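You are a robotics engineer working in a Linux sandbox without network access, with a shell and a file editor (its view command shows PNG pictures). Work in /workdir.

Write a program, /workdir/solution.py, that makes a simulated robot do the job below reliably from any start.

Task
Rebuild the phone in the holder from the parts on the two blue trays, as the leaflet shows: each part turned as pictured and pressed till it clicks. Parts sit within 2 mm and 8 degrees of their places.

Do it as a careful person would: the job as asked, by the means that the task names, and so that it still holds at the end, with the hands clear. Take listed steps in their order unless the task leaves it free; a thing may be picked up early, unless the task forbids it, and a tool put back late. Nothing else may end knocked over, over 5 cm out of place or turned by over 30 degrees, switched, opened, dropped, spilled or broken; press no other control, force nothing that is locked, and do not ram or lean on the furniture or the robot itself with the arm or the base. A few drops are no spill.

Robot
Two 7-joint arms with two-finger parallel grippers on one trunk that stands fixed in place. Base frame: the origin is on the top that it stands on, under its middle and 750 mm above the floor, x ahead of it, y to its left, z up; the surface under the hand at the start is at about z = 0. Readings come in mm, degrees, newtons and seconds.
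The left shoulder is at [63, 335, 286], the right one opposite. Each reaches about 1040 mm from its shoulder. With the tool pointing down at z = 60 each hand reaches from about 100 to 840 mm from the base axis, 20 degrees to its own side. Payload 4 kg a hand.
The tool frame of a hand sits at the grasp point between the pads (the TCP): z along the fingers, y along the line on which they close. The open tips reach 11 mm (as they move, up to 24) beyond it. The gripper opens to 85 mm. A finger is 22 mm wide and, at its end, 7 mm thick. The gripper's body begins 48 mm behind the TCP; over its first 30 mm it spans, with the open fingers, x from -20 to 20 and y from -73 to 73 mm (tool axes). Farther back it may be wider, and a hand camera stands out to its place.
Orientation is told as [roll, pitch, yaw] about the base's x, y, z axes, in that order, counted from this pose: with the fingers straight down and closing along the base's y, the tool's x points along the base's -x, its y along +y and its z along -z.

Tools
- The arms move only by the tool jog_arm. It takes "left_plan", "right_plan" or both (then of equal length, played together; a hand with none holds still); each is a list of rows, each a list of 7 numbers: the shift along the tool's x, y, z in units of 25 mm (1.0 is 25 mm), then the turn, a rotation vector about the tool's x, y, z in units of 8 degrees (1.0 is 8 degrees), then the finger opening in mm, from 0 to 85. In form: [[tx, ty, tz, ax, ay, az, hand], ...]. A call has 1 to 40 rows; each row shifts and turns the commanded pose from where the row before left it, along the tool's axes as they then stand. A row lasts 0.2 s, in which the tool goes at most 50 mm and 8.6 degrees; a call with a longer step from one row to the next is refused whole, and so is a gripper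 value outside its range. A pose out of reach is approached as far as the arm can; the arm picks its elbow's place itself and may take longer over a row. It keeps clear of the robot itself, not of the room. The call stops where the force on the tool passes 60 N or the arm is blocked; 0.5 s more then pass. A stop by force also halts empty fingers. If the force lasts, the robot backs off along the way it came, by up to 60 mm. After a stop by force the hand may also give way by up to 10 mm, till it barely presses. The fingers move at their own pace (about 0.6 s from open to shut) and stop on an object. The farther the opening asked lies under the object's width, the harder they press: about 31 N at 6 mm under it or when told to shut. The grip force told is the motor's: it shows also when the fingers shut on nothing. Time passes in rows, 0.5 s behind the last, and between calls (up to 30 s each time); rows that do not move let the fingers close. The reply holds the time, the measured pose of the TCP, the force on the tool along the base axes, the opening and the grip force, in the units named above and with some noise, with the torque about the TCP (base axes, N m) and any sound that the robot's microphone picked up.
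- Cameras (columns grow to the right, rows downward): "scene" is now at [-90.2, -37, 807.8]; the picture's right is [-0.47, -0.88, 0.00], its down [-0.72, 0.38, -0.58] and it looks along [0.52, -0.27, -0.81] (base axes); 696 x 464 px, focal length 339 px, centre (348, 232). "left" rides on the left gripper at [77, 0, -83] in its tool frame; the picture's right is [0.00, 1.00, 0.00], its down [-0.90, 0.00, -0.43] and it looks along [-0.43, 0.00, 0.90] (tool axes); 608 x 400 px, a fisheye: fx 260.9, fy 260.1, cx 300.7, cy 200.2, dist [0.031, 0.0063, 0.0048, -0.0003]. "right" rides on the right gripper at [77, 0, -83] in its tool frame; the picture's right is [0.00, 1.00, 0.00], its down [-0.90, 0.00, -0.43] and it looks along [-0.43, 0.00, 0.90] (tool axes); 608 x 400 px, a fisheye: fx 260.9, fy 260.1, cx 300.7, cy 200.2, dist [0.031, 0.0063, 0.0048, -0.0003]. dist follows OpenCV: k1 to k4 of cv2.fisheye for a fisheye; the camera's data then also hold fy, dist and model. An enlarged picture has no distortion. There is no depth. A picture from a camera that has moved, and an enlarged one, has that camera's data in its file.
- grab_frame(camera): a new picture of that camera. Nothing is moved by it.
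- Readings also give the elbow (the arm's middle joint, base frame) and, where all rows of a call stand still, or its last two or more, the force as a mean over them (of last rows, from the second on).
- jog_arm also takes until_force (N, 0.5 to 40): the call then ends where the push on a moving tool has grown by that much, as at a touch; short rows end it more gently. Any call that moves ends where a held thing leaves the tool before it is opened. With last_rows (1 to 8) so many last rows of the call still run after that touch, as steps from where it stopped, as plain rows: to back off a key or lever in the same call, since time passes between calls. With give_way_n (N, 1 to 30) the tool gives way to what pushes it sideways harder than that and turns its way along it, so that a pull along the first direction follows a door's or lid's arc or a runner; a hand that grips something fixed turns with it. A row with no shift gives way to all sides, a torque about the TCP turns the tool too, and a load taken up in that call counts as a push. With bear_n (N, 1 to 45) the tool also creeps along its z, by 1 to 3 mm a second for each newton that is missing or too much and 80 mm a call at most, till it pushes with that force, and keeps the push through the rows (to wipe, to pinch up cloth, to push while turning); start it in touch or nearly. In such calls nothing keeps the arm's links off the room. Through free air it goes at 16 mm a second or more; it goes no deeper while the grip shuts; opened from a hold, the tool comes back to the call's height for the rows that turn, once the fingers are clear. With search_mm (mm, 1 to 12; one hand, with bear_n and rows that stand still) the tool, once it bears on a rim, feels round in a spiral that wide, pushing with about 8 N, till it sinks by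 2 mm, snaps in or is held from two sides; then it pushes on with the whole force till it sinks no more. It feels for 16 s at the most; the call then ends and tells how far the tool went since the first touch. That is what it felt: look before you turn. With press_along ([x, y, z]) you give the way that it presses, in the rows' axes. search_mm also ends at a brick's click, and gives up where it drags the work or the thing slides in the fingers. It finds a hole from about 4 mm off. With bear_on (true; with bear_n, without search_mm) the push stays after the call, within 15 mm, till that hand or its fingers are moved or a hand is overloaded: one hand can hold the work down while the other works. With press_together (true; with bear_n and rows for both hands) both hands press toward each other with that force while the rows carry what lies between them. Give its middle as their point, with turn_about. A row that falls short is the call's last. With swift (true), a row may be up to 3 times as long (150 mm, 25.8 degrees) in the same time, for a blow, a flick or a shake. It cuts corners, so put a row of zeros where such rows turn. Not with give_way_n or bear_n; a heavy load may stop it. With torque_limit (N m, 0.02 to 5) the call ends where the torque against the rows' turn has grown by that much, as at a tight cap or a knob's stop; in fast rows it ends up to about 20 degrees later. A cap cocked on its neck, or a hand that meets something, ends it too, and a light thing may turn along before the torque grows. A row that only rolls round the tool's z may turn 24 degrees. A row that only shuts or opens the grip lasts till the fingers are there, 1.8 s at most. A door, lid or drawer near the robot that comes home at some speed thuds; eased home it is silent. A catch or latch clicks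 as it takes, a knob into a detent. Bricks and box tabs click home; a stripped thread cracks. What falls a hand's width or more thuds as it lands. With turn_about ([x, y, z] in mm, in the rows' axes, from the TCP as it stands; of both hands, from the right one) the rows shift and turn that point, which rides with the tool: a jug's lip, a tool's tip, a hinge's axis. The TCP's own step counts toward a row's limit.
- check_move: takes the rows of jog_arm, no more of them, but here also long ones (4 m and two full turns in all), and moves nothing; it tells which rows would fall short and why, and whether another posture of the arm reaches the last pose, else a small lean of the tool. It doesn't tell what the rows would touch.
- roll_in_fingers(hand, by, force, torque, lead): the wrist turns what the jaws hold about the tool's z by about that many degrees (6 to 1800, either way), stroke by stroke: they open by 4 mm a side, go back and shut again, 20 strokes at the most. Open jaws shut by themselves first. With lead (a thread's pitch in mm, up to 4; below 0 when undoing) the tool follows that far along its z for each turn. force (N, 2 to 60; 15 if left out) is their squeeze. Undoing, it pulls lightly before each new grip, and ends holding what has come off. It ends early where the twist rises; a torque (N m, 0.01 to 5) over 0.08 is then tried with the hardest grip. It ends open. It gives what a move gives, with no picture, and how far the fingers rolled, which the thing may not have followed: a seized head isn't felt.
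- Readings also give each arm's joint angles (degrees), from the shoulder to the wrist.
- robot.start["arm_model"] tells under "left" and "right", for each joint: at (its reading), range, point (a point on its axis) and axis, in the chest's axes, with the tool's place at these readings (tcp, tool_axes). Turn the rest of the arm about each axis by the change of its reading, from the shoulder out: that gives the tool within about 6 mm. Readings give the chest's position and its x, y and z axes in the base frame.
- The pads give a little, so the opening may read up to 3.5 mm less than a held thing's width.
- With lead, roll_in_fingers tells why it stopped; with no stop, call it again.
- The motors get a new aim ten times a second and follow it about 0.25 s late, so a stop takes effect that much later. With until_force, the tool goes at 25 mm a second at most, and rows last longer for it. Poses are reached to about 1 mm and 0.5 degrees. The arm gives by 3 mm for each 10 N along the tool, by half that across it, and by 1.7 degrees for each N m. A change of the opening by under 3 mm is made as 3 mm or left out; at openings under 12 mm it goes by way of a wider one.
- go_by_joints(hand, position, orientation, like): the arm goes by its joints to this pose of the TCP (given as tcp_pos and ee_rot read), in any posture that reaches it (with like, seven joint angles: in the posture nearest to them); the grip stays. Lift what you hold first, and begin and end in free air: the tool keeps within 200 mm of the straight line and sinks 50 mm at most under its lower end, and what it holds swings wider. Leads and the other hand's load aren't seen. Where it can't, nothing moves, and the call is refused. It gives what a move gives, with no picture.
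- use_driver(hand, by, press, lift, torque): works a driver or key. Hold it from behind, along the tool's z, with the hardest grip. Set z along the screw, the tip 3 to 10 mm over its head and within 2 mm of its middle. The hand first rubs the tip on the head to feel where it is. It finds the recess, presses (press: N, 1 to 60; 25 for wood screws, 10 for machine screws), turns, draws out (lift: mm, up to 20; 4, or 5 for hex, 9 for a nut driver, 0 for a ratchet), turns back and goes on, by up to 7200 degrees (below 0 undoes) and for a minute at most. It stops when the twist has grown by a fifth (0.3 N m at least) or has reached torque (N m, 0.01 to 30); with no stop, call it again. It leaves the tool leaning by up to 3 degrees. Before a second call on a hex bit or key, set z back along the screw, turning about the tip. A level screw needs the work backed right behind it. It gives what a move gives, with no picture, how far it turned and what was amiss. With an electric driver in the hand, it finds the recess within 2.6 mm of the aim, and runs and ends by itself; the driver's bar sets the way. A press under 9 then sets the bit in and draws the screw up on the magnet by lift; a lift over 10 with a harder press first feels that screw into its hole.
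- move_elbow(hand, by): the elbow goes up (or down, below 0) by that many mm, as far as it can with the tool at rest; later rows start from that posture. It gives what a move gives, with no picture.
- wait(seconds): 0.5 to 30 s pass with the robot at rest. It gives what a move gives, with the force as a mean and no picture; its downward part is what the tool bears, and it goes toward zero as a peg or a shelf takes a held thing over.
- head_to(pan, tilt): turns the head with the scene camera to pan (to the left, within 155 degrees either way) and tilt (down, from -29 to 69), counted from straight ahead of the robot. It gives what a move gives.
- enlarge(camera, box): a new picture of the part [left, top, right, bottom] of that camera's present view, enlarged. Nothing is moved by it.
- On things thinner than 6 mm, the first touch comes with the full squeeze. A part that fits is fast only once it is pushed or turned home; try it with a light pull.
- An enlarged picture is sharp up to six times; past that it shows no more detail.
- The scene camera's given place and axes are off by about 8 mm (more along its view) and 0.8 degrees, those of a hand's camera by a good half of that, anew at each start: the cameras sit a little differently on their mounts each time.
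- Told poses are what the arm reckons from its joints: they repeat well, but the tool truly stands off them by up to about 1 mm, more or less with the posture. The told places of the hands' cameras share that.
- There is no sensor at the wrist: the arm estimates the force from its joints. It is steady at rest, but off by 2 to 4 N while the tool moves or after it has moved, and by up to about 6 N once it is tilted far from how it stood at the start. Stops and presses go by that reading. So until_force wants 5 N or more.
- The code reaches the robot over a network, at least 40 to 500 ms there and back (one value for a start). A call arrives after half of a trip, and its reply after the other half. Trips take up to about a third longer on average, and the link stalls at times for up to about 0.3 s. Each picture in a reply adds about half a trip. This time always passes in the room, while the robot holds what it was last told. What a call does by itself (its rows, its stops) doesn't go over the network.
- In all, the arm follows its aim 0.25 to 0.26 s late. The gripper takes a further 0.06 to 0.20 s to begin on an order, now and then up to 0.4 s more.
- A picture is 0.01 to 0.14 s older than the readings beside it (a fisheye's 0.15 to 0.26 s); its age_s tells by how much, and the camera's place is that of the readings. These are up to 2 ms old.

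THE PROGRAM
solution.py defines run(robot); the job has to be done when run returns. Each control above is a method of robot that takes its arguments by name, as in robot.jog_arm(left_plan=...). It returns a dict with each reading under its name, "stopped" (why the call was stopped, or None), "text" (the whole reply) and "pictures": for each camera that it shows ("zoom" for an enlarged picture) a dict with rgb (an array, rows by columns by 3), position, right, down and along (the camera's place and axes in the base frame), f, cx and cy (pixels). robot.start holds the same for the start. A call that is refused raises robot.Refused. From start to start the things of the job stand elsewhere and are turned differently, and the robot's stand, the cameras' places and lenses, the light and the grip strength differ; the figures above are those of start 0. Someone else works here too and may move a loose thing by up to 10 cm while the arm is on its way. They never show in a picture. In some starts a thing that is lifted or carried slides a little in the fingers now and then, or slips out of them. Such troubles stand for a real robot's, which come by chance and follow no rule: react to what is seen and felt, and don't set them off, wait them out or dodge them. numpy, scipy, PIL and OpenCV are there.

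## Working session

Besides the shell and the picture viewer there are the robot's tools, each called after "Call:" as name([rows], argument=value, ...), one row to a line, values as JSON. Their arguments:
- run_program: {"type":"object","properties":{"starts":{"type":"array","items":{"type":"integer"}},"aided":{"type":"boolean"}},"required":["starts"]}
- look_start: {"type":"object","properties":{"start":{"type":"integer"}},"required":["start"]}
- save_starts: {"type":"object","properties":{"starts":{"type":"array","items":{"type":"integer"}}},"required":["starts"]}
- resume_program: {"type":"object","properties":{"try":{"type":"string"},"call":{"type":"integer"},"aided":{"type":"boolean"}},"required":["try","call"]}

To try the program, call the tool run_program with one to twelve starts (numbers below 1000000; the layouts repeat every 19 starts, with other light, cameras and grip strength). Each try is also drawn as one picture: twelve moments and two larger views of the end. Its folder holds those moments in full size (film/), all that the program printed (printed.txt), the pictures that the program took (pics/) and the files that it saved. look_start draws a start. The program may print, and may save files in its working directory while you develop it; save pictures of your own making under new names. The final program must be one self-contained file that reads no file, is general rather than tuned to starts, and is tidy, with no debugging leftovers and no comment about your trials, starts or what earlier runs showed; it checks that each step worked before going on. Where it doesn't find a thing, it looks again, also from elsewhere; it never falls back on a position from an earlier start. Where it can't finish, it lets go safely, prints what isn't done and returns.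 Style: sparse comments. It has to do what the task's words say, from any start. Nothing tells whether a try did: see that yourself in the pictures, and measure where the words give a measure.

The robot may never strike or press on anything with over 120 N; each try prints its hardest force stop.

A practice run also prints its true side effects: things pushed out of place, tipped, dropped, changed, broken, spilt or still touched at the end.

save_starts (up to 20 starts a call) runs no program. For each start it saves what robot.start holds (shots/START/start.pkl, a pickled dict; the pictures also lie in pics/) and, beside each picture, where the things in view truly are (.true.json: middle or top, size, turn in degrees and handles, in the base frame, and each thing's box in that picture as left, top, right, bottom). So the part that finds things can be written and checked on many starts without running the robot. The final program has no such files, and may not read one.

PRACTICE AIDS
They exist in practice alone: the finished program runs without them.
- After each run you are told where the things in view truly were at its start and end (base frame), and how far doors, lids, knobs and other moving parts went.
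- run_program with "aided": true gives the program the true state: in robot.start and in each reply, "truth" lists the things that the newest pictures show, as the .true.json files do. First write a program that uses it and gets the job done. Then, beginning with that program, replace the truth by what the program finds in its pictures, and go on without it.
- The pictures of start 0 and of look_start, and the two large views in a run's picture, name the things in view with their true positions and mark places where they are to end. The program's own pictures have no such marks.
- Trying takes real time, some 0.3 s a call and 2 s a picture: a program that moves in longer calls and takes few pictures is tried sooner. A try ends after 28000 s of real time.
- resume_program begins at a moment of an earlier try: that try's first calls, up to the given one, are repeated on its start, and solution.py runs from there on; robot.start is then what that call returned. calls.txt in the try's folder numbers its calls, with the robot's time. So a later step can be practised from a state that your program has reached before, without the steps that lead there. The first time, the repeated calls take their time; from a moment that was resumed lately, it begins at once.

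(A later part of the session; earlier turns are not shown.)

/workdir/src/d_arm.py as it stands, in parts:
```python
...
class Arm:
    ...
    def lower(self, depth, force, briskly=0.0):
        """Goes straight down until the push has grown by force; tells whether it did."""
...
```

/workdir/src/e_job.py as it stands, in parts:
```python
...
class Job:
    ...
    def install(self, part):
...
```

```bash
cd /workdir && cat src/e_job.py
```

```text
# The job

CARRY = 31.0
GAP = 3.5
LEANS = (0, *(way * lean for lean in (2, 4, 6, 9, 12, 15, 18, 21, 25) for way in (1, -1)))


@dataclass
class Grasp:
    arm: Arm
    part: Part
    tips: np.ndarray    # the middle between the fingertips, in the part's frame
    width: float
    lean: float

    @property
    def sag(self):
        """How far the lean puts the fingertips' low edge under their middle."""
        return PAD * abs(np.sin(np.radians(self.lean)))

    def on(self, place, opening=None):
        return tool_at(levelled(place) @ self.tips, self.width if opening is None else opening)

    def over(self, place):
        """From here the camera sees the place past the fingers."""
        return self.on(levelled(place, max(place[2, 3], FOOT) + 42 + self.sag))

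    def pressing(self, point):
        """The shut fingers' lowest edge on the point."""
        edge = np.clip(self.lean / 3, -1, 1) * (PAD - 2)
        return tool_at(point @ pose(axes=self.tips[:3, :3]) @ pose((edge, 0, 0)), 0)


class Job:
    def __init__(self, robot):
        self.robot = robot
        self.arms = [Arm(robot, "left"), Arm(robot, "right")]
        self.frame = Shape(HOLDER + RIBS)
        self.phone = None
        self.todo, self.done = parts_in_order(), []
        self.grasp = None

    def seat(self, part):
        return self.phone @ pose(part.seat)

    # Finding things

    def prepare(self):
        holder = self.spot_holder()
        self.spread(holder)
        for arm in self.arms:
            for shift in (0, 40, 80):
                arm.go(pose((shift, 0, 0)) @ arm.lookout)
                if arm.calibrate():
                    break
            else:
                raise Trouble(f"the {arm.side} camera doesn't see its fingers")
        self.phone = self.find_phone(holder)
        self.survey(self.trays())

    def spread(self, holder):
        """Puts the hands to rest on both sides of the work, where their cameras overlook it."""
        for arm, other, aside in zip(self.arms, self.arms[::-1], (500, -330)):
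            arm.lookout = pose((325, holder[1, 3] + aside, 330), turn([0, 0, 180]) @ DOWN)
            arm.rest = pose((170, 0, 70)) @ arm.lookout
            other.neighbour = np.vstack([arm.chain.skeleton(arm.chain.posture(arm.rest)), MAST])
            arm.swing_to(arm.lookout)

    def spot_holder(self):
        shape, view = Shape(HOLDER, 1.5), View(self.robot.start["pictures"]["scene"])
        for pan in (0, -35, 35, None):
            score, place = candidates(view, shape, np.array([300.0, 0, 0]), 550, np.arange(0, 180, 5), 1)[0]
            if score > 0.34 or pan is None:
                return place
            self.robot.head_to(pan=pan, tilt=60)
            view = View(self.robot.grab_frame(camera="scene")["pictures"]["scene"])

    def find_phone(self, holder):
        view = self.arms[1].look(holder[:3, 3] + [0, 0, FLOOR], 120)
        _, place = candidates(view, Shape(HOLDER, 1.5), holder[:3, 3], 45, np.arange(0, 180, 3), 1)[0]
        seen = max((fit([view], self.frame, place @ pose(yaw=flip), [5, 5, 2, 0.3, 0.3, 3], 3, 3)
                    for flip in (0, 180)), key=share)
        if seen.share < 0.5:
            raise Trouble("the phone's frame isn't in the holder")
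        return levelled(seen.place)

    def nearer_arm(self, spot):
        return min(self.arms, key=lambda arm: abs(arm.rest[1, 3] - spot[1]))

    def trays(self):
        """The middles of the blue patches on both sides of the holder."""
        spots = []
        for arm in self.arms:
            view = View(self.robot.grab_frame(camera=arm.side)["pictures"][arm.side], arm.tcp @ arm.mount)
            image, valid, points = view.plan(view.rgb, self.phone[:3, 3] + [0, 0, 5], 450, 4)
            red, green, blue = np.moveaxis(image.astype(float) + 1, 2, 0)
            mask = valid & (blue > 1.5 * red) & (green > 1.25 * red) & (blue > green) & (blue > 50)
            count, labels = cv2.connectedComponents(cv2.morphologyEx(mask.astype(np.uint8), cv2.MORPH_CLOSE, np.ones((5, 5))))
            patches = [points[labels == k].mean(0) for k in range(1, count) if (labels == k).sum() > 500]
            patches = [p for p in patches if arm.outward * (p[1] - self.phone[1, 3]) > 0]
            spots += sorted(patches, key=lambda p: np.linalg.norm(p - self.phone[:3, 3]))[:1]
        return [(self.nearer_arm(p + [0, 170 * np.sign(p[1] - self.phone[1, 3]), 0]), np.r_[p[:2], FOOT]) for p in spots]

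    def sightings(self, view, part, middle, reach, count, screens=()):
        """The likeliest poses of the part round middle, each with how well it fits."""
        yaws = np.arange(0, part.period, 5) if part.period else [0]
        found = []
        for score, place in candidates(view, part.shape, middle, reach, yaws, count):
            doubt = part.doubt(5, 5, 1.5, 0.5, 0.5, 5)
            ways = [fit([view], part.shape, place @ pose(yaw=flip), doubt, 2.5, 4 if part.period else 0, screens)
                    for flip in ((0, 180) if part.name in MARKS else (0,))]
            seen = max(ways, key=lambda way: way.share + (
                6 * view.redness(way.place, *MARKS[part.name]) if part.name in MARKS else 0))
            found.append((score + seen.share / 3, seen))
        return found

    def survey(self, spots):
        """Shares out what is seen at the spots among the parts that are still to do."""
        offers = []
        for arm, spot in spots:
            view = arm.look(spot, 150)
            for part in self.todo:
                for merit, seen in self.sightings(view, part, spot, 130, 4):
                    misses = sum(np.linalg.norm(miss - seen.place[:2, 3]) < 10 for miss in part.misses)
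                    offers.append((merit - 0.1 * misses, part, levelled(seen.place)))
        taken = {}
        for merit, part, place in sorted(offers, key=lambda offer: -offer[0]):
            if part.name not in taken and not any(
                    covers(part, place, at) or covers(other, at, place) for other, at in taken.values()):
                taken[part.name] = part, place
        guides = [place for part, place in taken.values() if part.period == 360]
        for part, place in taken.values():
            like = part.place
            if like is None:
                like = min(guides, key=lambda guide: np.linalg.norm(guide[:2, 3] - place[:2, 3]), default=self.phone)
            part.place = turned_like(place, like, part.period)

    def watch_phone(self, view, screens, part):
        """Finds the phone as this posture of the arm has it: along the line of sight by eye, in height by touch."""
        level = np.mean(self.grasp.arm.levels or self.phone[2, 3])
        seen = fit([view], self.frame, levelled(self.phone, level), [3, 3, 0.01, 0.01, 0.01, 1], 3.5, 0.5, screens)
        seen = fit([view], self.frame, seen.place, [3, 3, 3, 0.4, 0.4, 1], screens=screens)
        if seen.share < 0.35:
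            raise Trouble("the phone isn't seen where it was")
        seat = on_level(seen.place @ pose(part.seat), view.camera[:3, 3], level + part.seat[2])
        self.phone = seat @ inverse(pose(part.seat))

    def locate(self, part):
        """Looks closely at where the part was; tells whether it is there."""
        self.plan(part)
        arm = self.grasp.arm
        view = arm.look(apply(part.place, [0, 0, part.top]), max(55, part.shape.radius + 25))
        found = self.sightings(view, part, part.place[:3, 3], 22, 2, [arm.screen])
        seen = max(found, key=lambda pair: pair[0])[1]
        if np.linalg.norm(difference(self.seat(part), part.place)[:2]) < 6:
            self.watch_phone(view, [arm.screen, (part.shape, part.place, 1.0)], part)
            screens = [arm.screen, (self.frame, self.phone, -0.1)]
            guesses = turned_like(seen.place, part.place, part.period), raised(self.seat(part), PROUD)
            seen = max((fit([view], part.shape, guess, part.doubt(2, 2, 1, 4, 4, 3), 1, 0, screens)
                        for guess in guesses), key=share)
            seen.place = on_level(seen.place, view.camera[:3, 3], self.seat(part)[2, 3] + 1.2 * PROUD)
        if seen.share < 0.5:
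            part.misses.append(part.place[:2, 3])
            return False
        part.place = turned_like(seen.place, part.place, part.period)
        return True

    # Handling a part

    def way(self, part, grasp):
        here, seat = part.place, self.seat(part)
        return [grasp.over(here), grasp.on(raised(here, -3)), grasp.on(at_height(here, CARRY)),
                grasp.on(at_height(seat, CARRY)), grasp.on(seat), grasp.over(seat),
                grasp.pressing(seat @ pose((*part.button, 0)))]

    def plan(self, part):
        """Chooses the arm and the grasp, and brings the hand over the part."""
        options = [(-1, self.grasp)] if self.grasp and self.grasp.part is part else []
        for arm in self.arms:
            for rank, (axis, width, shift) in enumerate(part.grips):
                middle, closing = ((0, shift), 90) if axis == "x" else ((shift, 0), 0)
                for flip in (0, 180):
                    for lean in LEANS:
                        tips = pose((*middle, part.bite), turn([0, 0, closing + flip]) @ DOWN @ turn([0, lean, 0]))
                        grasp = Grasp(arm, part, tips, width, lean)
                        spin = abs(wrapped(yaw_of(grasp.on(part.place)) - yaw_of(arm.aim)))
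                        idle = self.grasp is None or arm is not self.grasp.arm
                        options.append((abs(lean) + 4 * rank + 4 * idle + spin / 90, grasp))
        for _, grasp in sorted(options, key=lambda option: option[0]):
            arm, way = grasp.arm, self.way(part, grasp)
            start = arm.chain.staging(way[0])
            posture = arm.chain.posture(start)
            if arm.chain.allows(posture) and arm.reaches([start] + way, posture):
                break
        else:
            raise Trouble(f"neither arm can take the {part.name} to its place")
        for other in self.arms:
            if other is not arm:
                other.retire(other.rest)
        self.grasp = grasp
        arm.opening = min(85.0, grasp.width + 2 * GAP)
        if np.linalg.norm(arm.aim[:2, 3] - way[0][:2, 3]) > 40:
            arm.go(at_height(arm.aim, max(arm.aim[2, 3], way[0][2, 3])))
        arm.travel(way)

    def take(self, part):
        """Grips the part; gives its pose in the tool's frame."""
        grasp, arm = self.grasp, self.grasp.arm
        astride = grasp.on(part.place, arm.opening)
        clear = part.top - part.bite + grasp.sag + 4
        arm.go(raised(astride, clear + 10), raised(astride, clear))
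        if not arm.lower(clear + part.bite + 16, 6, clear + part.bite - 1):
            raise Trouble(f"nothing is under the {part.name}")
        ground = arm.tips[2, 3] - grasp.sag
        foot = min(ground, ground + PEDESTAL, key=lambda z: abs(z - part.place[2, 3]))
        if foot > ground:
            arm.levels.append(ground - TRAY)
        elif abs(foot - part.place[2, 3]) > 2 or foot > RIM - 3:
            foot = part.place[2, 3]
        if ground > foot + part.top - 1:
            raise Trouble(f"the fingers don't get down beside the {part.name}")
        lift = max(0.0, ground + grasp.sag - foot - part.bite)
        arm.go(raised(grasp.on(at_height(part.place, foot), arm.opening), lift + 3))
        view = arm.look(apply(part.place, [0, 0, part.top]), part.shape.radius + 12)
        seen = fit([view], part.shape, levelled(part.place, foot), part.doubt(3, 3, 0.2, 0.5, 0.5, 3),
                   2.5, 3 if part.period else 0, [arm.screen])
        if seen.share < 0.4:
            raise Trouble(f"the {part.name} isn't between the fingers")
        part.place = on_level(seen.place, view.camera[:3, 3], foot)
        arm.settle(raised(grasp.on(part.place), lift), (1.0, 0.4, 0.3))
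        arm.grip(grasp.width - 4)
        if abs(arm.width - grasp.width) > 2 or arm.reading("gripper_force") < 5:
            raise Trouble(f"the fingers missed the {part.name}")
        held = inverse(arm.tcp) @ part.place
        held[1, 3] = 0
        return held

    def lay(self, part, held):
        """Carries the part low over the table and lets go of it in its place."""
        grasp, arm = self.grasp, self.grasp.arm
        upright = grasp.tips[:3, :3]
        doubt = part.doubt(0.4, 0.4, 1.2, 3, 3, 2)

        def tool_for(height):
            goal = raised(self.seat(part), height)
            yaw = yaw_of(pose(axes=upright) @ held)
            axes = levelled(goal, None)[:3, :3] @ turn([0, 0, -yaw]) @ upright
            return pose(goal[:3, 3] - axes @ held[:3, 3], axes)

        try:
            arm.go(raised(arm.aim, max(3, CARRY - part.place[2, 3]) + grasp.sag), step=10)
            arm.go(tool_for(CARRY + grasp.sag - part.seat[2]), step=30)
            gripped = held
            for _ in range(2):
                view = arm.look(apply(arm.tcp @ held, [0, 0, part.top]), max(50, part.shape.radius + 22))
                seen = fit([view], part.shape, arm.tcp @ gripped, doubt, 3, 4 if part.period else 0, [arm.screen])
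                if seen.share < 0.3:
                    raise Trouble(f"the {part.name} isn't seen in the fingers")
                held = inverse(arm.tcp) @ seen.place
                self.watch_phone(view, [arm.screen, (part.shape, seen.place, 1.0)], part)
                arm.go(tool_for(6.5 + grasp.sag))
            for leeway in (0.55, 0.7, np.inf):
                if not arm.lower(12 + grasp.sag, 6):
                    raise Trouble(f"the {part.name} meets nothing at its place")
                miss = (arm.tcp @ held - self.seat(part))[:2, 3]
                if np.abs(miss).max() < leeway:
                    break
                arm.go(pose((*-miss / 2, 2.5)) @ arm.aim)
        finally:
            part.place = levelled(arm.tcp @ held)
        arm.grip(grasp.width + 4)
        arm.go(raised(arm.aim, 15), step=5)
        part.place = raised(self.seat(part), PROUD)

    def slide(self, part, goal):
        """Lays the shut fingers lightly on the part and draws it to the goal."""
        grasp, arm = self.grasp, self.grasp.arm
        here, there = (grasp.pressing(levelled(place) @ pose((*part.button, part.top + 4)))
                       for place in (part.place, goal))
        arm.grip(0)
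        arm.go(raised(here, 10), here)
        if np.abs(difference(here, there) / [1, 1, np.inf, 3, 3, 3]).max() > 0.7:
            arm.lower(14, 5)
            down = raised(arm.aim, -1.4)
            arm.play([down] * 2 + arm.chain.between(down, at_height(pose(arm.lag) @ there, down[2, 3]), 1.5, 2))

    def press(self, part):
        """Presses with the shut fingers, harder each time; tells whether it clicked."""
        arm = self.grasp.arm
        self.slide(part, self.seat(part))
        for force in (15, 24, 36):
            arm.lower(10 + force / 2, force)
            if arm.clicked:
                break
        arm.go(raised(arm.aim, 18))
        return arm.clicked

    def install(self, part):
        for _ in range(12):
            try:
                if part.place is None or not self.locate(part):
                    self.search(part)
                    continue
                off = difference(self.seat(part), part.place)
                turned = abs(wrapped(off[5], part.period)) if part.period else 0
                if np.linalg.norm(off[:2]) > 4 or np.radians(turned) * part.shape.radius > 2.5:
                    self.grasp.arm.clicked = False
                    self.lay(part, self.take(part))
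                elif self.press(part):
                    return
            except Trouble as trouble:
                print(f"{part.name}: {trouble}; trying again")
                self.let_go()
        raise Trouble(f"the {part.name} didn't click into its place")

    def search(self, part):
        for arm in self.arms:
            arm.retire(arm.lookout)
        self.survey(self.trays())

    def let_go(self):
        """Sets down what the hand may hold, and rises."""
        if self.grasp is None:
            return
        arm = self.grasp.arm
        if arm.opening > 0 and arm.reading("gripper_force") > 5:
            arm.lower(arm.tips[2, 3] + 3, 6)
            arm.grip(arm.width + 4)
        arm.go(at_height(arm.aim, max(arm.aim[2, 3], 80)), step=10)

    def work(self):
        self.prepare()
        while self.todo:
            self.install(self.todo[0])
            self.done.append(self.todo.pop(0))
            self.frame = Shape(HOLDER + RIBS + [s for part in self.done for s in part.seated])


def covers(part, place, other):
    return (np.abs(difference(place, other)[:2]) < np.abs(part.shape.xy).max(0)).all()


def turned_like(place, like, period):
    """Of the poses that look the same, the one that is turned most like the given one."""
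    apart = wrapped(yaw_of(like) - yaw_of(place))
    return place @ pose(yaw=apart - wrapped(apart, period) if period else apart)


def on_level(place, eye, z):
    """The pose moved along the line of sight to that height."""
    line = place[:3, 3] - eye
    return levelled(pose(line * (z - place[2, 3]) / line[2]) @ place)


def run(robot):
    job = Job(robot)
    try:
        job.work()
    except (Trouble, robot.Refused) as trouble:
        print(f"Stopped: {trouble}. Not fitted: {', '.join(part.name for part in job.todo)}.")
    else:
        print("The phone is rebuilt.")
    for arm in job.arms:
        arm.retire(arm.rest)
```

```bash
cd /workdir && cat dev.py build.sh cl.sh lg.py; ls; ls runs | tail -30
```

```text
# ---- development hooks ----
import pickle, sys, time
np.set_printoptions(precision=2, suppress=True, linewidth=220)
_out, _print = open('log.txt', 'w'), print
def print(*a):
    _print(*a, file=_out, flush=True)
    if sys._getframe(1).f_code.co_name in ('install', 'run', 'work') and not str(a[0]).startswith(('==', 'mounts', '{')): _print(str(a[0])[:110], *a[1:])
LOG = {'views': [], 'fits': []}
STATE = {'part': '', 'job': None, 'n': 0}
def _who():
    f = sys._getframe(2)
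    while f.f_code.co_name.startswith('<'): f = f.f_back
    return f.f_code.co_name
_look, _fit, _play, _install, _run, _plan = Arm.look, fit, Arm.play, Job.install, run, Job.plan
def look(self, point, reach):
    v = _look(self, point, reach); v.index = len(LOG['views'])
    LOG['views'].append(dict(tag=STATE['part'] + ' ' + _who(), side=self.side, tcp=self.tcp, width=self.width, camera=v.camera, focal=v.focal, centre=v.centre, jpg=cv2.imencode('.png', v.rgb)[1]))
    return v
def fit(views, shape, guess, doubt, reach=0.0, swing=0.0, screens=()):
    s = _fit(views, shape, guess, doubt, reach, swing, screens); who = _who(); i = getattr(views[0], 'index', -1)
    if who != 'calibrate' and (who != 'sightings' or screens) and not (who == 'watch_phone' and reach):
        LOG['fits'].append(dict(who=who, view=i, slabs=shape.slabs, guess=guess, doubt=doubt, reach=reach, swing=swing, screens=[(a.slabs, b, c) for a, b, c in screens], place=s.place, share=s.share))
        extra = ''
        if who == 'sightings': print(f'   v{i} {who} at {s.place[:3,3]} yaw {yaw_of(s.place):.1f} share {s.share:.2f}')
        else: print(f'   v{i} {who} d {difference(guess, s.place)} z {s.place[2,3]:.2f} share {s.share:.2f} n {s.count}{extra}')
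    return s
def play(self, poses, **o):
    st = _play(self, poses, **o); r = self.reply; f = sys._getframe(1); who = f.f_code.co_name; who2 = f.f_back.f_code.co_name
    extra = [l for l in r['text'].split('\n') if not l.startswith(('time', 'left', 'right', 'chest', 'head')) and 'as much as was asked' not in l]
    if who != 'go' or extra or st:
        print(f"{r['time']:.0f} {self.side[0]} {who2}.{who} tips {self.tips[:3,3]} F {self.reading('wrist_force')} w {self.width} {self.reading('gripper_force')} {'STOP' if st else ''} {extra or ''}")
    return st
def plan(self, part):
    _plan(self, part); g = self.grasp
    key = (g.arm.side, g.lean, round(yaw_of(g.tips)), g.width, part.name)
    if key != STATE.get('key'): print('  grasp', key, g.arm.reading('joint angles').round())
    STATE['key'] = key
_loc = Job.locate
def locate(self, part):
    ok = _loc(self, part); d = difference(self.seat(part), part.place)
    if np.hypot(*d[:2]) < 15: print('  OFF', ok, d[[0, 1, 5]], 'level', round(self.phone[2, 3], 2))
    return ok
Job.locate = locate
_let = Job.let_go
def let_go(self):
    STATE['n'] += 1; _let(self)
    if STATE['n'] >= 3: raise SystemError('dev stop')
Job.let_go = let_go
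_search = Job.search
def search(self, part):
    print('SEARCH'); STATE['n'] += 1
    if STATE['n'] >= 3: raise SystemError('dev stop')
    _search(self, part)
Job.search = search
def install(self, part):
    STATE['part'], STATE['job'] = part.name, self
    if not self.done: print('mounts', [a.mount[:3, 3] for a in self.arms], 'phone', self.phone[:3, 3], yaw_of(self.phone)); print({p.name: (p.place[:3, 3].round().tolist(), round(yaw_of(p.place))) for p in self.todo if p.place is not None})
    print('==', part.name); _install(self, part)
    STATE.setdefault('times', []).append(round(self.grasp.arm.reply['time']))
Arm.look, Arm.play, Job.install, Job.plan = look, play, install, plan
def run(robot):
    try: _run(robot)
    except SystemError as e: print(e)
    finally:
        pickle.dump(LOG, open('log.pkl', 'wb')); print('times', STATE.get('times'))
#!/bin/sh
cd /workdir
python - "$@" <<'P'
import glob,sys
s='\n\n'.join(open(f).read().strip('\n')+'\n' for f in sorted(glob.glob('src/*.py')))
open('final.py','w').write(s)
open('solution.py','w').write(s+''.join(open(f).read() for f in sys.argv[1:]))
P
#!/bin/sh
# cl.sh RUN FROM [TO]: compact log between parts
f=$(ls runs/$1*/log.txt 2>/dev/null || ls runs/$1*/printed.txt)
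awk -v a="== $2" -v b="== ${3:-zzz}" 'index($0,a)==1{p=1} index($0,b)==1{p=0} p' $f | grep -v '^$' | grep -v 'press.grip' | awk '!(/sightings/ && $NF<0.45)' | sed -E 's/ +/ /g; s/\[ /[/g; s/ \]/]/g; s/watch_phone/ph/; s/sightings at/s/; s/ share / s/; s/; the commanded pose is now the measured one//g' | cut -c1-150
exec(open('mb.py').read()); exec(open('src/d_arm.py').read())
def logs(run):
    L=pickle.load(open(glob.glob(f'runs/{run}*')[0]+'/log.pkl','rb')); V=[]
    for d in L['views']:
        t=d['camera'] if 'camera' in d else nudged(d['told'],d['mount']); v=View(dict(rgb=cv2.imdecode(d['jpg'],1),position=t[:3,3],right=t[:3,0],down=t[:3,1],along=t[:3,2],f=d['focal'][0],cx=d['centre'][0]+.5,cy=d['centre'][1]+.5))
        v.tag,v.tcp,v.width,v.side=d['tag'],d['tcp'],d['width'],d['side']; V.append(v)
    for f in L['fits']: f['scr']=[(Shape(a,30 if len(a)==6 and a[0][2]==22 else 1.0),b,c) for a,b,c in f['screens']]
    return V,L['fits']
def label(im,t): cv2.putText(im,t,(4,14),0,.45,(0,255,255),1,cv2.LINE_AA); return im
if __name__=='__main__' and len(sys.argv)>2 and sys.argv[0]=='lg.py':
    V,F=logs(sys.argv[1]); c=int(sys.argv[2]); s=1500//c; ims=[]
    for a in sys.argv[3:]:
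        i=int(a.rstrip('pf')); v=V[i]; fs=[f for f in F if f['view']==i and (f['who']=='watch_phone')==a.endswith('f')]
        if fs and not a.endswith('p'):
            f=fs[-1] if fs[-1]['who']!='sightings' else max(fs,key=lambda f:f['share'])
            im=over(v,Shape(f['slabs'],.8),f['place'],s/608,f['scr']) if a.endswith('f') else draw(v,Shape(f['slabs'],.5),f['place'],f['scr'],out=s)
        else: im=np.ascontiguousarray((255*(cv2.resize(v.rgb[::-1,::-1,::-1],(s,s),interpolation=cv2.INTER_AREA)/255.)**.7).astype(np.uint8))
        ims.append(label(im,f'{i} {v.tag}'))
    mont(ims,c,'tmp/a.png')
ba.py
base.py
build.sh
cl.sh
dev.py
exp.py
exp0.py
final.py
fr.py
kin.py
lg.py
mb.py
mont.py
pics
runs
sh.py
shots
solution.py
src
start0
tl.py
tmp
tv.py
vis.py
004_start11
005_start11
006_start11
007_start11
008_start11
009_start11
010_start11
011_start11
012_start11
013_start11
014_start11
015_start11
016_start11
017_start0
017_start1
017_start11
017_start18
017_start24
017_start29
018_start11
019_start11
020_start11
021_start13
021_start7
021_start9
022_start9
023_start9
024_start7
024_start9
025_start7
```

```bash
cd /workdir && python - <<'P'
s=open('src/e_job.py').read()
s=s.replace("if not arm.lower(clear + part.bite + 16, 6, clear + part.bite - 1):","if not arm.lower(clear + part.bite + 21, 6, clear + part.bite - 1):")
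s=s.replace("""    def install(self, part):
        for _ in range(12):""","""    def install(self, part):
        for arm in self.arms:
            arm.clicked = False
        for _ in range(12):""")
open('src/e_job.py','w').write(s)
P
./build.sh dev.py; cat tmp/plan.py; cat mb.py | head -60
```

```text
import pickle,json,sys,time
exec(open('final.py').read()); np.set_printoptions(precision=0,suppress=True,linewidth=200)
H=pickle.load(open('tmp/holders.pkl','rb'))
def truth(k):
    T={}
    for c in ('scene','left','right'):
        for t in json.load(open(f'shots/{k%19}/pics/000_{c}.true.json'))['things']: T[t['name']]=t
    return T
def seg(p,q):
    return np.linspace(p,q,12)
def body(arm,q):
    T,P,_=arm.chain.forward(q); return np.vstack([seg(P[1]*[1,1,0],P[1]),seg(P[1],P[3]),seg(P[3],P[5]),seg(P[5],apply(T,[0,0,-40])),apply(T,[[60,0,-90],[0,40,-50],[0,-40,-50]])])
class R:
    class Refused(Exception): pass
    def __init__(s,k): s.start=pickle.load(open(f'shots/{k}/start.pkl','rb')); s.q={a:np.array(s.start[f'{a}_joint angles']) for a in ('left','right')}; s.swings=0; s.gap=1e9; s.mast=1e9; s.ey=1e9
    def grab_frame(s,camera): return s.start
    def rep(s):
        r={'stopped':None,'text':''}
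        for a in s.job.arms:
            T=a.chain.forward(s.q[a.side])[0]; r.update({f'{a.side}_tcp_pos':T[:3,3],f'{a.side}_ee_rot':Rotation.from_matrix(T[:3,:3]@DOWN).as_euler('xyz',degrees=True),f'{a.side}_joint angles':s.q[a.side],f'{a.side}_gripper_width':a.opening})
        return r
    def check(s):
        A,B=(body(a,s.q[a.side]) for a in s.job.arms); s.gap=min(s.gap,np.linalg.norm(A[:,None]-B,axis=2).min()); s.mast=min(s.mast,np.hypot(*np.vstack([A,B])[:,:2].T).min()); s.ey=min(s.ey,B[12:,1].min())
    def go_by_joints(s,hand,position,orientation,like):
        q0=s.q[hand]; s.swings+=1
        for t in np.linspace(0,1,8):
            s.q[hand]=q0+t*(np.array(like)-q0)
            if s.swings>2: s.check()
        return s.rep()
    def jog_arm(s,**kw):
        a=[a for a in s.job.arms if a.side+'_plan' in kw][0]; T=a.aim
        for row in kw[a.side+'_plan']:
            T=nudged(T,np.array(row[:6])*np.repeat([25,8],3)); q=a.chain.follow(s.q[a.side],T,rounds=6)
            if q is None or (q<a.chain.limits[0]).any() or (q>a.chain.limits[1]).any(): print('LIMIT',q,T[:3,3]); raise Trouble('limit')
            s.q[a.side]=q; s.check()
        return s.rep()
for k in map(int,sys.argv[1:] or range(19)):
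    r=R(k); j=r.job=Job(r); T=truth(k); nut=T.get('thumb nut'); j.phone=pose((297,round((H[k][1,3])/50)*50+1,0),yaw=-90) if k!=16 else pose((247,-299,0),yaw=-90)
    j.spread(j.phone)
    out=[]; t0=time.time()
    for p in j.todo:
        p.place=pose((*T[p.name]['centre'][:2],13),yaw=T[p.name]['yaw']); n=r.swings
        try:
            j.plan(p); g=j.grasp; g.arm.go(*j.way(p,g)); p.place=j.seat(p); m=r.swings; j.plan(p); g2=j.grasp
            out.append(f"{g.arm.side[0]}{round(yaw_of(g.tips))}{'/%d'%g.lean if g.lean else ''}{'*'*(m-n)}"+('' if g2.arm is g.arm and np.allclose(g2.tips,g.tips) else f'>{g2.arm.side[0]}{g2.lean}')+'+'*(r.swings-m))
        except Trouble as e: out.append('FAIL:'+p.name+str(e)[-12:])
    print(k,j.phone[:2,3],' '.join(out),f'gap {r.gap:.0f} mast {r.mast:.0f} wall {r.ey-j.phone[1,3]+545:.0f} t {time.time()-t0:.0f}')
exec(open('tv.py').read())
import copy
def bundle(views,hands,slabs,place,mounts,windows=(1,.6,.4,.3,.2,.2),shift_sd=.25,mount_sd=(3,.4),slab_sd=(1,1,1.5,1.5,.7,1,1,.3),free=None,screens=(),shifts=None,pose_sd=(1,1,.01,.01,.01,1),tie=None):
    slabs=np.array(slabs,float); s0=slabs.copy(); mounts=np.array(mounts,float); m0=mounts.copy(); shifts=np.zeros((len(views),3)) if shifts is None else shifts.copy()
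    ns=slabs.size; N=ns+12+3*len(views)+6; p0=place.copy()
    sd=np.tile(slab_sd,(len(slabs),1)).astype(float)
    if free is not None: sd=sd*np.where(free,1,1e-3)
    flat=slabs[:,5]==slabs[:,6]; round_=(slabs[:,2]==slabs[:,3])&(slabs[:,4]==slabs[:,2]/2)
    sd[slabs[:,4]==0,4]=1e-3; sd[slabs[:,7]==0,7]=1e-3
    for w in windows:
        S=Shape(slabs,.5); H=np.zeros((N,N)); b=np.zeros(N); stat=np.zeros((len(slabs),3))
        for i,(v,h) in enumerate(zip(views,hands)):
            v.camera=pose(shifts[i])@nudged(v.told,mounts[h])
            e=Edges(v,S,place,2*w,screens)
            if not e.count: continue
            eye=apply(inverse(place),v.camera[:3,3]); P=S.silhouette(eye)
            idx=np.array([np.argmin(np.abs(P-p).sum(1)+100*(S.slab!=k)) for p,k in zip(e.points,e.slab)])
            width=max(w*e.scale,5*w); f,cl=e.nearest(np.zeros(e.count),width)
            ag=cl*np.clip(1-(f/(1.5*width))**2,0,1)**2; wt=ag/(.25*max(e.scale,5))**2
            J=np.zeros((e.count,N)); n=S.normal[idx]; ax,ay=abs(n.T)
            def sh(**d):
                T=copy.copy(S)
                for k,val in d.items(): setattr(T,k,getattr(S,k)+val)
                return ((v.project(apply(place,T.silhouette(eye)[idx]))-e.pixels)*e.across).sum(1)/.01
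            out=sh(xy=.01*S.normal)
            cols=[out*n[:,0],out*n[:,1],out*ax/2,out*ay/2,out*(1-ax-ay),sh(low=.01),sh(high=.01),sh(fillet=.01)]
            for k,c in enumerate(cols): J[np.arange(e.count),e.slab*8+k]=c
            for k in range(6): J[:,ns+6*h+k]=e.shift(place,nudged(v.camera,.01*np.eye(6)[k]))/.01
            for k in range(3): J[:,ns+12+3*i+k]=e.shift(place,pose(.01*np.eye(3)[k])@v.camera)/.01
            J[:,-6:]=e.slope(place)
            H+=J.T*wt@J; b+=J.T@(wt*f)
            np.add.at(stat,e.slab,np.c_[np.ones(e.count),ag,ag*(f/e.scale)**2])
        pr=np.r_[sd.ravel(),np.tile(np.repeat(mount_sd,3),2),np.full(shifts.size,shift_sd),pose_sd]
        H+=np.diag(1/pr**2); b-=np.r_[(slabs-s0).ravel(),(mounts-m0).ravel(),shifts.ravel(),difference(p0,place)]/pr**2
        def con(terms,val=0):
            r=np.zeros(N)
            for (k,j),c in terms: r[k*8+j]+=c
            H[:]+=1e5*np.outer(r,r); b[:]-=1e5*r*(r[:ns]@slabs.ravel()-val)
        for k in range(len(slabs)):
            if flat[k]: con([((k,5),1),((k,6),-1)])
            if round_[k]: con([((k,2),1),((k,3),-1)]); con([((k,2),.5),((k,4),-1)])
        for t in tie or []: con(t)
        d=np.linalg.solve(H,b)
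        slabs+=d[:ns].reshape(-1,8); mounts+=d[ns:ns+12].reshape(2,6); shifts+=d[ns+12:-6].reshape(-1,3); place=nudged(place,d[-6:])
        slabs[:,4]=np.clip(slabs[:,4],0,np.minimum(slabs[:,2],slabs[:,3])/2); slabs[:,7]=slabs[:,7].clip(0)
        slabs[s0[:,4]==0,4]=0
    for i,(v,h) in enumerate(zip(views,hands)): v.camera=pose(shifts[i])@nudged(v.told,mounts[h])
    for s,t in zip(slabs,stat): print(s,'n',int(t[0]),'share %.2f rms %.3f'%(t[1]/max(t[0],1),np.sqrt(t[2]/max(t[1],1e-6))))
    return slabs,place,mounts,shifts
def over(v,S,place,k=1.15,screens=()):
    e=Edges(v,S,place,.4,screens); im=cv2.resize(v.rgb[:,:,::-1],None,fx=k,fy=k,interpolation=cv2.INTER_CUBIC); im=(255*(im/255.)**.7).astype(np.uint8)
    if e.count:
        f,cl=e.nearest(np.zeros(e.count),max(.2*e.scale,1))
        for p,ok in zip((e.pixels+.5)*k-.5,cl*(abs(f)<max(.2*e.scale,1))): cv2.circle(im,tuple(np.rint(p*16).astype(int)),14,(0,255,0) if ok>.5 else (0,0,255),-1,cv2.LINE_AA,4)
    return np.ascontiguousarray(im[::-1,::-1])
```

Call:
run_program(starts=[38,40,41,43,44,54])

```text
start 38: the program ran to its end; ended at 658 s after 402 calls; force stops 0; side effects: none; picture: runs/026_start38/film.png
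truly, at the start (base frame, mm): rear camera middle [366.0, -124.0, 16.0], turned -87.0 degrees; earpiece middle [369.0, -186.0, 15.0], turned -87.0 degrees; front camera middle [373.0, -246.0, 16.0], turned -87.0 degrees; main board middle [246.0, -455.0, 15.0], turned -70.0 degrees; shield can middle [310.0, -127.0, 14.0], turned -87.0 degrees; charging board middle [312.0, -189.0, 16.0], turned -87.0 degrees; loudspeaker middle [317.0, -249.0, 16.0], turned -87.0 degrees; sim reader middle [254.0, -129.0, 15.0], turned -87.0 degrees; vibration motor middle [258.0, -191.0, 15.0], turned -87.0 degrees; slim battery middle [278.0, -526.0, 16.0], turned -70.0 degrees; flex strip middle [193.0, -556.0, 15.0], turned -70.0 degrees; board cover middle [167.0, -484.0, 15.0], turned -70.0 degrees; port bracket middle [261.0, -251.0, 15.0], turned -87.0 degrees; teal back cover middle [264.0, -617.0, 16.0], turned -70.0 degrees; large blue kitting tray middle [234.0, -545.0, 9.0], turned -70.0 degrees; thumb nut middle [387.0, -4.0, 14.0], turned -90.0 degrees
truly, at the end (base frame, mm): rear camera middle [351.0, -336.0, 20.0], turned -90.0 degrees; earpiece middle [351.0, -356.0, 19.0], turned -90.0 degrees; front camera middle [351.0, -369.0, 20.0], turned -90.0 degrees; main board middle [327.0, -350.0, 19.0], turned -90.0 degrees; shield can middle [332.0, -340.0, 21.0], turned -90.0 degrees; charging board middle [246.0, -340.0, 20.0], turned -90.0 degrees; loudspeaker middle [248.0, -366.0, 20.0], turned -90.0 degrees; sim reader middle [296.0, -328.0, 19.0], turned -90.0 degrees; vibration motor middle [267.0, -328.0, 19.0], turned -90.0 degrees; slim battery middle [284.0, -356.0, 20.0], turned -90.0 degrees; flex strip middle [283.0, -346.0, 21.0], turned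 -91.0 degrees; board cover middle [327.0, -350.0, 22.0], turned -90.0 degrees; port bracket middle [251.0, -340.0, 22.0], turned -91.0 degrees; teal back cover middle [298.0, -350.0, 22.0], turned -90.0 degrees; press leaflet middle [557.0, 280.0, 133.0], turned -90.0 degrees; yellow buffer middle [386.0, 50.0, 12.0], turned -90.0 degrees
The phone is rebuilt.
times [103, 135, 170, 208, 244, 301, 342, 379, 417, 460, 494, 545, 592, 652]

start 40: the program ran to its end; ended at 372 s after 169 calls; force stops 0; side effects: none; picture: runs/026_start40/film.png
truly, at the start (base frame, mm): rear camera middle [297.0, 304.0, 16.0], turned -89.0 degrees; earpiece middle [298.0, 242.0, 15.0], turned -89.0 degrees; front camera middle [299.0, 182.0, 16.0], turned -89.0 degrees; main board middle [327.0, -116.0, 15.0], turned -96.0 degrees; shield can middle [241.0, 303.0, 14.0], turned -89.0 degrees; charging board middle [240.0, 241.0, 16.0], turned -89.0 degrees; loudspeaker middle [243.0, 181.0, 16.0], turned -89.0 degrees; sim reader middle [185.0, 302.0, 15.0], turned -89.0 degrees; vibration motor middle [186.0, 240.0, 15.0], turned -89.0 degrees; slim battery middle [325.0, -193.0, 16.0], turned -96.0 degrees; flex strip middle [236.0, -184.0, 15.0], turned -96.0 degrees; board cover middle [243.0, -108.0, 15.0], turned -96.0 degrees; port bracket middle [187.0, 180.0, 15.0], turned -89.0 degrees; teal back cover middle [274.0, -269.0, 16.0], turned -96.0 degrees; phone leaflet middle [555.0, 113.0, 133.0], turned -93.0 degrees; thumb nut middle [386.0, 396.0, 14.0], turned -90.0 degrees
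truly, at the end (base frame, mm): rear camera middle [351.0, 64.0, 20.0], turned -90.0 degrees; earpiece middle [351.0, 43.0, 19.0], turned -90.0 degrees; front camera middle [351.0, 30.0, 20.0], turned -92.0 degrees; main board middle [332.0, 49.0, 22.0], turned -91.0 degrees; shield can middle [241.0, 303.0, 14.0], turned -89.0 degrees; charging board middle [240.0, 241.0, 16.0], turned -89.0 degrees; loudspeaker middle [243.0, 181.0, 16.0], turned -89.0 degrees; sim reader middle [185.0, 302.0, 15.0], turned -89.0 degrees; slim battery middle [325.0, -193.0, 16.0], turned -96.0 degrees; flex strip middle [236.0, -184.0, 15.0], turned -96.0 degrees; board cover middle [243.0, -108.0, 15.0], turned -96.0 degrees; port bracket middle [187.0, 180.0, 15.0], turned -89.0 degrees; teal back cover middle [274.0, -269.0, 16.0], turned -96.0 degrees; large blue kitting tray middle [277.0, -191.0, 9.0], turned -96.0 degrees; phone leaflet middle [555.0, 113.0, 133.0], turned -93.0 degrees; small blue kitting tray middle [240.0, 241.0, 8.0], turned -89.0 degrees
dev stop
times [116, 164, 208]

start 41: the program ran to its end; ended at 474 s after 290 calls; force stops 0; side effects: none; picture: runs/026_start41/film.png
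truly, at the start (base frame, mm): rear camera middle [360.0, -105.0, 16.0], turned -101.0 degrees; earpiece middle [349.0, -166.0, 15.0], turned -101.0 degrees; front camera middle [338.0, -225.0, 16.0], turned -101.0 degrees; main board middle [246.0, -501.0, 15.0], turned -60.0 degrees; shield can middle [305.0, -95.0, 14.0], turned -101.0 degrees; charging board middle [292.0, -155.0, 16.0], turned -101.0 degrees; loudspeaker middle [283.0, -215.0, 16.0], turned -101.0 degrees; sim reader middle [250.0, -84.0, 15.0], turned -101.0 degrees; vibration motor middle [239.0, -145.0, 15.0], turned -101.0 degrees; slim battery middle [290.0, -565.0, 16.0], turned -60.0 degrees; flex strip middle [212.0, -610.0, 15.0], turned -60.0 degrees; board cover middle [173.0, -543.0, 15.0], turned -60.0 degrees; port bracket middle [228.0, -204.0, 15.0], turned -101.0 degrees; teal back cover middle [292.0, -657.0, 16.0], turned -60.0 degrees; phone leaflet middle [543.0, -397.0, 133.0], turned -84.0 degrees; thumb nut middle [387.0, -4.0, 14.0], turned -90.0 degrees
truly, at the end (base frame, mm): rear camera middle [351.0, -336.0, 20.0], turned -90.0 degrees; earpiece middle [351.0, -356.0, 19.0], turned -90.0 degrees; front camera middle [351.0, -369.0, 20.0], turned -90.0 degrees; main board middle [327.0, -350.0, 19.0], turned -90.0 degrees; shield can middle [332.0, -340.0, 21.0], turned -90.0 degrees; charging board middle [246.0, -340.0, 20.0], turned -90.0 degrees; loudspeaker middle [248.0, -366.0, 20.0], turned -91.0 degrees; sim reader middle [296.0, -328.0, 19.0], turned -90.0 degrees; vibration motor middle [267.0, -328.0, 19.0], turned -89.0 degrees; slim battery middle [307.0, -447.0, 3.0], turned -75.0 degrees; flex strip middle [212.0, -610.0, 15.0], turned -60.0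 degrees; board cover middle [173.0, -543.0, 15.0], turned -60.0 degrees; port bracket middle [228.0, -204.0, 15.0], turned -101.0 degrees; teal back cover middle [292.0, -657.0, 16.0], turned -60.0 degrees; large blue kitting tray middle [250.0, -591.0, 9.0], turned -60.0 degrees; phone leaflet middle [543.0, -397.0, 133.0], turned -84.0 degrees
slim battery: the right arm was stopped (stopped in row 6 (right hand): the held thing left the tool; the comm
slim battery: the fingers missed the slim battery; trying again
dev stop
times [110, 141, 177, 215, 249, 298, 332, 382, 417]

start 43: the program ran to its end; ended at 657 s after 367 calls; force stops 0; side effects: none; picture: runs/026_start43/film.png
truly, at the start (base frame, mm): rear camera middle [336.0, 276.0, 16.0], turned -109.0 degrees; earpiece middle [315.0, 218.0, 15.0], turned -109.0 degrees; front camera middle [295.0, 161.0, 16.0], turned -109.0 degrees; main board middle [328.0, -80.0, 15.0], turned -89.0 degrees; shield can middle [283.0, 295.0, 14.0], turned -109.0 degrees; charging board middle [261.0, 237.0, 16.0], turned -109.0 degrees; loudspeaker middle [243.0, 179.0, 16.0], turned -109.0 degrees; sim reader middle [230.0, 313.0, 15.0], turned -109.0 degrees; vibration motor middle [210.0, 255.0, 15.0], turned -109.0 degrees; slim battery middle [335.0, -157.0, 16.0], turned -89.0 degrees; flex strip middle [245.0, -158.0, 15.0], turned -89.0 degrees; board cover middle [244.0, -81.0, 15.0], turned -89.0 degrees; port bracket middle [190.0, 198.0, 15.0], turned -109.0 degrees; teal back cover middle [291.0, -238.0, 16.0], turned -89.0 degrees; thumb nut middle [386.0, 396.0, 14.0], turned -90.0 degrees; phone leaflet middle [561.0, 50.0, 133.0], turned -94.0 degrees
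truly, at the end (base frame, mm): rear camera middle [351.0, 64.0, 20.0], turned -90.0 degrees; earpiece middle [351.0, 44.0, 19.0], turned -89.0 degrees; front camera middle [351.0, 31.0, 20.0], turned -90.0 degrees; main board middle [326.0, 50.0, 19.0], turned -90.0 degrees; shield can middle [331.0, 60.0, 21.0], turned -90.0 degrees; charging board middle [246.0, 60.0, 20.0], turned -90.0 degrees; loudspeaker middle [248.0, 34.0, 20.0], turned -90.0 degrees; sim reader middle [295.0, 72.0, 19.0], turned -90.0 degrees; vibration motor middle [267.0, 72.0, 19.0], turned -87.0 degrees; slim battery middle [283.0, 44.0, 20.0], turned -90.0 degrees; flex strip middle [283.0, 54.0, 21.0], turned -90.0 degrees; board cover middle [269.0, -32.0, 5.0], turned -89.0 degrees; port bracket middle [250.0, 60.0, 22.0], turned -90.0 degrees; teal back cover middle [291.0, -238.0, 16.0], turned -89.0 degrees; large blue kitting tray middle [287.0, -160.0, 9.0], turned -89.0 degrees; small blue kitting tray middle [260.0, 237.0, 8.0], turned -109.0 degrees
board cover: the right arm was stopped (stopped in row 4 (right hand): the held thing left the tool; the comma
dev stop
times [111, 148, 187, 238, 292, 338, 379, 422, 466, 516, 554, 603]

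start 44: the program ran to its end; ended at 557 s after 357 calls; force stops 0; side effects: none; picture: runs/026_start44/film.png
truly, at the start (base frame, mm): rear camera middle [244.0, 213.0, 16.0], turned -65.0 degrees; earpiece middle [271.0, 157.0, 15.0], turned -65.0 degrees; front camera middle [296.0, 103.0, 16.0], turned -65.0 degrees; main board middle [341.0, -180.0, 15.0], turned -95.0 degrees; shield can middle [193.0, 189.0, 14.0], turned -65.0 degrees; charging board middle [218.0, 132.0, 16.0], turned -65.0 degrees; loudspeaker middle [246.0, 79.0, 16.0], turned -65.0 degrees; sim reader middle [143.0, 165.0, 15.0], turned -65.0 degrees; vibration motor middle [169.0, 109.0, 15.0], turned -65.0 degrees; slim battery middle [341.0, -257.0, 16.0], turned -95.0 degrees; flex strip middle [251.0, -250.0, 15.0], turned -95.0 degrees; board cover middle [257.0, -173.0, 15.0], turned -95.0 degrees; port bracket middle [195.0, 55.0, 15.0], turned -65.0 degrees; teal back cover middle [290.0, -334.0, 16.0], turned -95.0 degrees; phone leaflet middle [551.0, -1.0, 133.0], turned -91.0 degrees; thumb nut middle [386.0, 296.0, 14.0], turned -90.0 degrees
truly, at the end (base frame, mm): rear camera middle [351.0, -37.0, 20.0], turned -90.0 degrees; earpiece middle [351.0, -57.0, 19.0], turned -91.0 degrees; front camera middle [351.0, -69.0, 20.0], turned -89.0 degrees; main board middle [326.0, -50.0, 19.0], turned -90.0 degrees; shield can middle [332.0, -40.0, 21.0], turned -91.0 degrees; charging board middle [246.0, -40.0, 20.0], turned -90.0 degrees; loudspeaker middle [248.0, -66.0, 20.0], turned -90.0 degrees; sim reader middle [295.0, -28.0, 19.0], turned -90.0 degrees; vibration motor middle [267.0, -29.0, 19.0], turned -89.0 degrees; slim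 battery middle [283.0, -56.0, 20.0], turned -90.0 degrees; flex strip middle [286.0, -43.0, 21.0], turned -90.0 degrees; board cover middle [257.0, -173.0, 15.0], turned -95.0 degrees; port bracket middle [195.0, 55.0, 15.0], turned -65.0 degrees; teal back cover middle [290.0, -334.0, 16.0], turned -95.0 degrees; small blue kitting tray middle [218.0, 132.0, 8.0], turned -65.0 degrees; phone leaflet middle [551.0, -1.0, 133.0], turned -91.0 degrees
flex strip: the fingers missed the flex strip; trying again
flex strip: the fingers missed the flex strip; trying again
flex strip: the fingers missed the flex strip; trying again
dev stop
times [100, 143, 188, 244, 286, 318, 358, 404, 438, 474]

start 54: the program ran to its end; ended at 796 s after 422 calls; force stops 0; side effects: none; picture: runs/026_start54/film.png
truly, at the start (base frame, mm): rear camera middle [275.0, -60.0, 16.0], turned -88.0 degrees; earpiece middle [278.0, -122.0, 15.0], turned -88.0 degrees; front camera middle [280.0, -182.0, 16.0], turned -88.0 degrees; main board middle [235.0, -490.0, 15.0], turned -104.0 degrees; shield can middle [219.0, -62.0, 14.0], turned -88.0 degrees; charging board middle [220.0, -124.0, 16.0], turned -88.0 degrees; loudspeaker middle [224.0, -184.0, 16.0], turned -88.0 degrees; sim reader middle [164.0, -64.0, 15.0], turned -88.0 degrees; vibration motor middle [166.0, -126.0, 15.0], turned -88.0 degrees; slim battery middle [223.0, -566.0, 16.0], turned -104.0 degrees; flex strip middle [135.0, -545.0, 15.0], turned -104.0 degrees; board cover middle [153.0, -470.0, 15.0], turned -104.0 degrees; port bracket middle [168.0, -186.0, 15.0], turned -88.0 degrees; teal back cover middle [161.0, -634.0, 16.0], turned -104.0 degrees; large blue kitting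 tray middle [175.0, -557.0, 9.0], turned -104.0 degrees; thumb nut middle [336.0, 46.0, 14.0], turned -90.0 degrees
truly, at the end (base frame, mm): rear camera middle [301.0, -287.0, 20.0], turned -90.0 degrees; earpiece middle [301.0, -306.0, 19.0], turned -90.0 degrees; front camera middle [301.0, -320.0, 20.0], turned -90.0 degrees; main board middle [276.0, -300.0, 19.0], turned -89.0 degrees; shield can middle [281.0, -290.0, 21.0], turned -89.0 degrees; charging board middle [196.0, -290.0, 20.0], turned -90.0 degrees; loudspeaker middle [198.0, -316.0, 20.0], turned -90.0 degrees; sim reader middle [245.0, -279.0, 19.0], turned -90.0 degrees; slim battery middle [233.0, -307.0, 20.0], turned -90.0 degrees; flex strip middle [233.0, -296.0, 21.0], turned -89.0 degrees; board cover middle [276.0, -300.0, 22.0], turned -89.0 degrees; port bracket middle [200.0, -290.0, 22.0], turned -90.0 degrees; teal back cover middle [248.0, -300.0, 22.0], turned -90.0 degrees; press leaflet middle [507.0, 330.0, 133.0], turned -90.0 degrees; phone leaflet middle [505.0, -401.0, 133.0], turned -99.0 degrees; yellow buffer middle [336.0, 100.0, 12.0], turned -90.0 degrees
The phone is rebuilt.
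times [122, 161, 207, 261, 315, 373, 421, 467, 510, 572, 640, 687, 740, 790]
```

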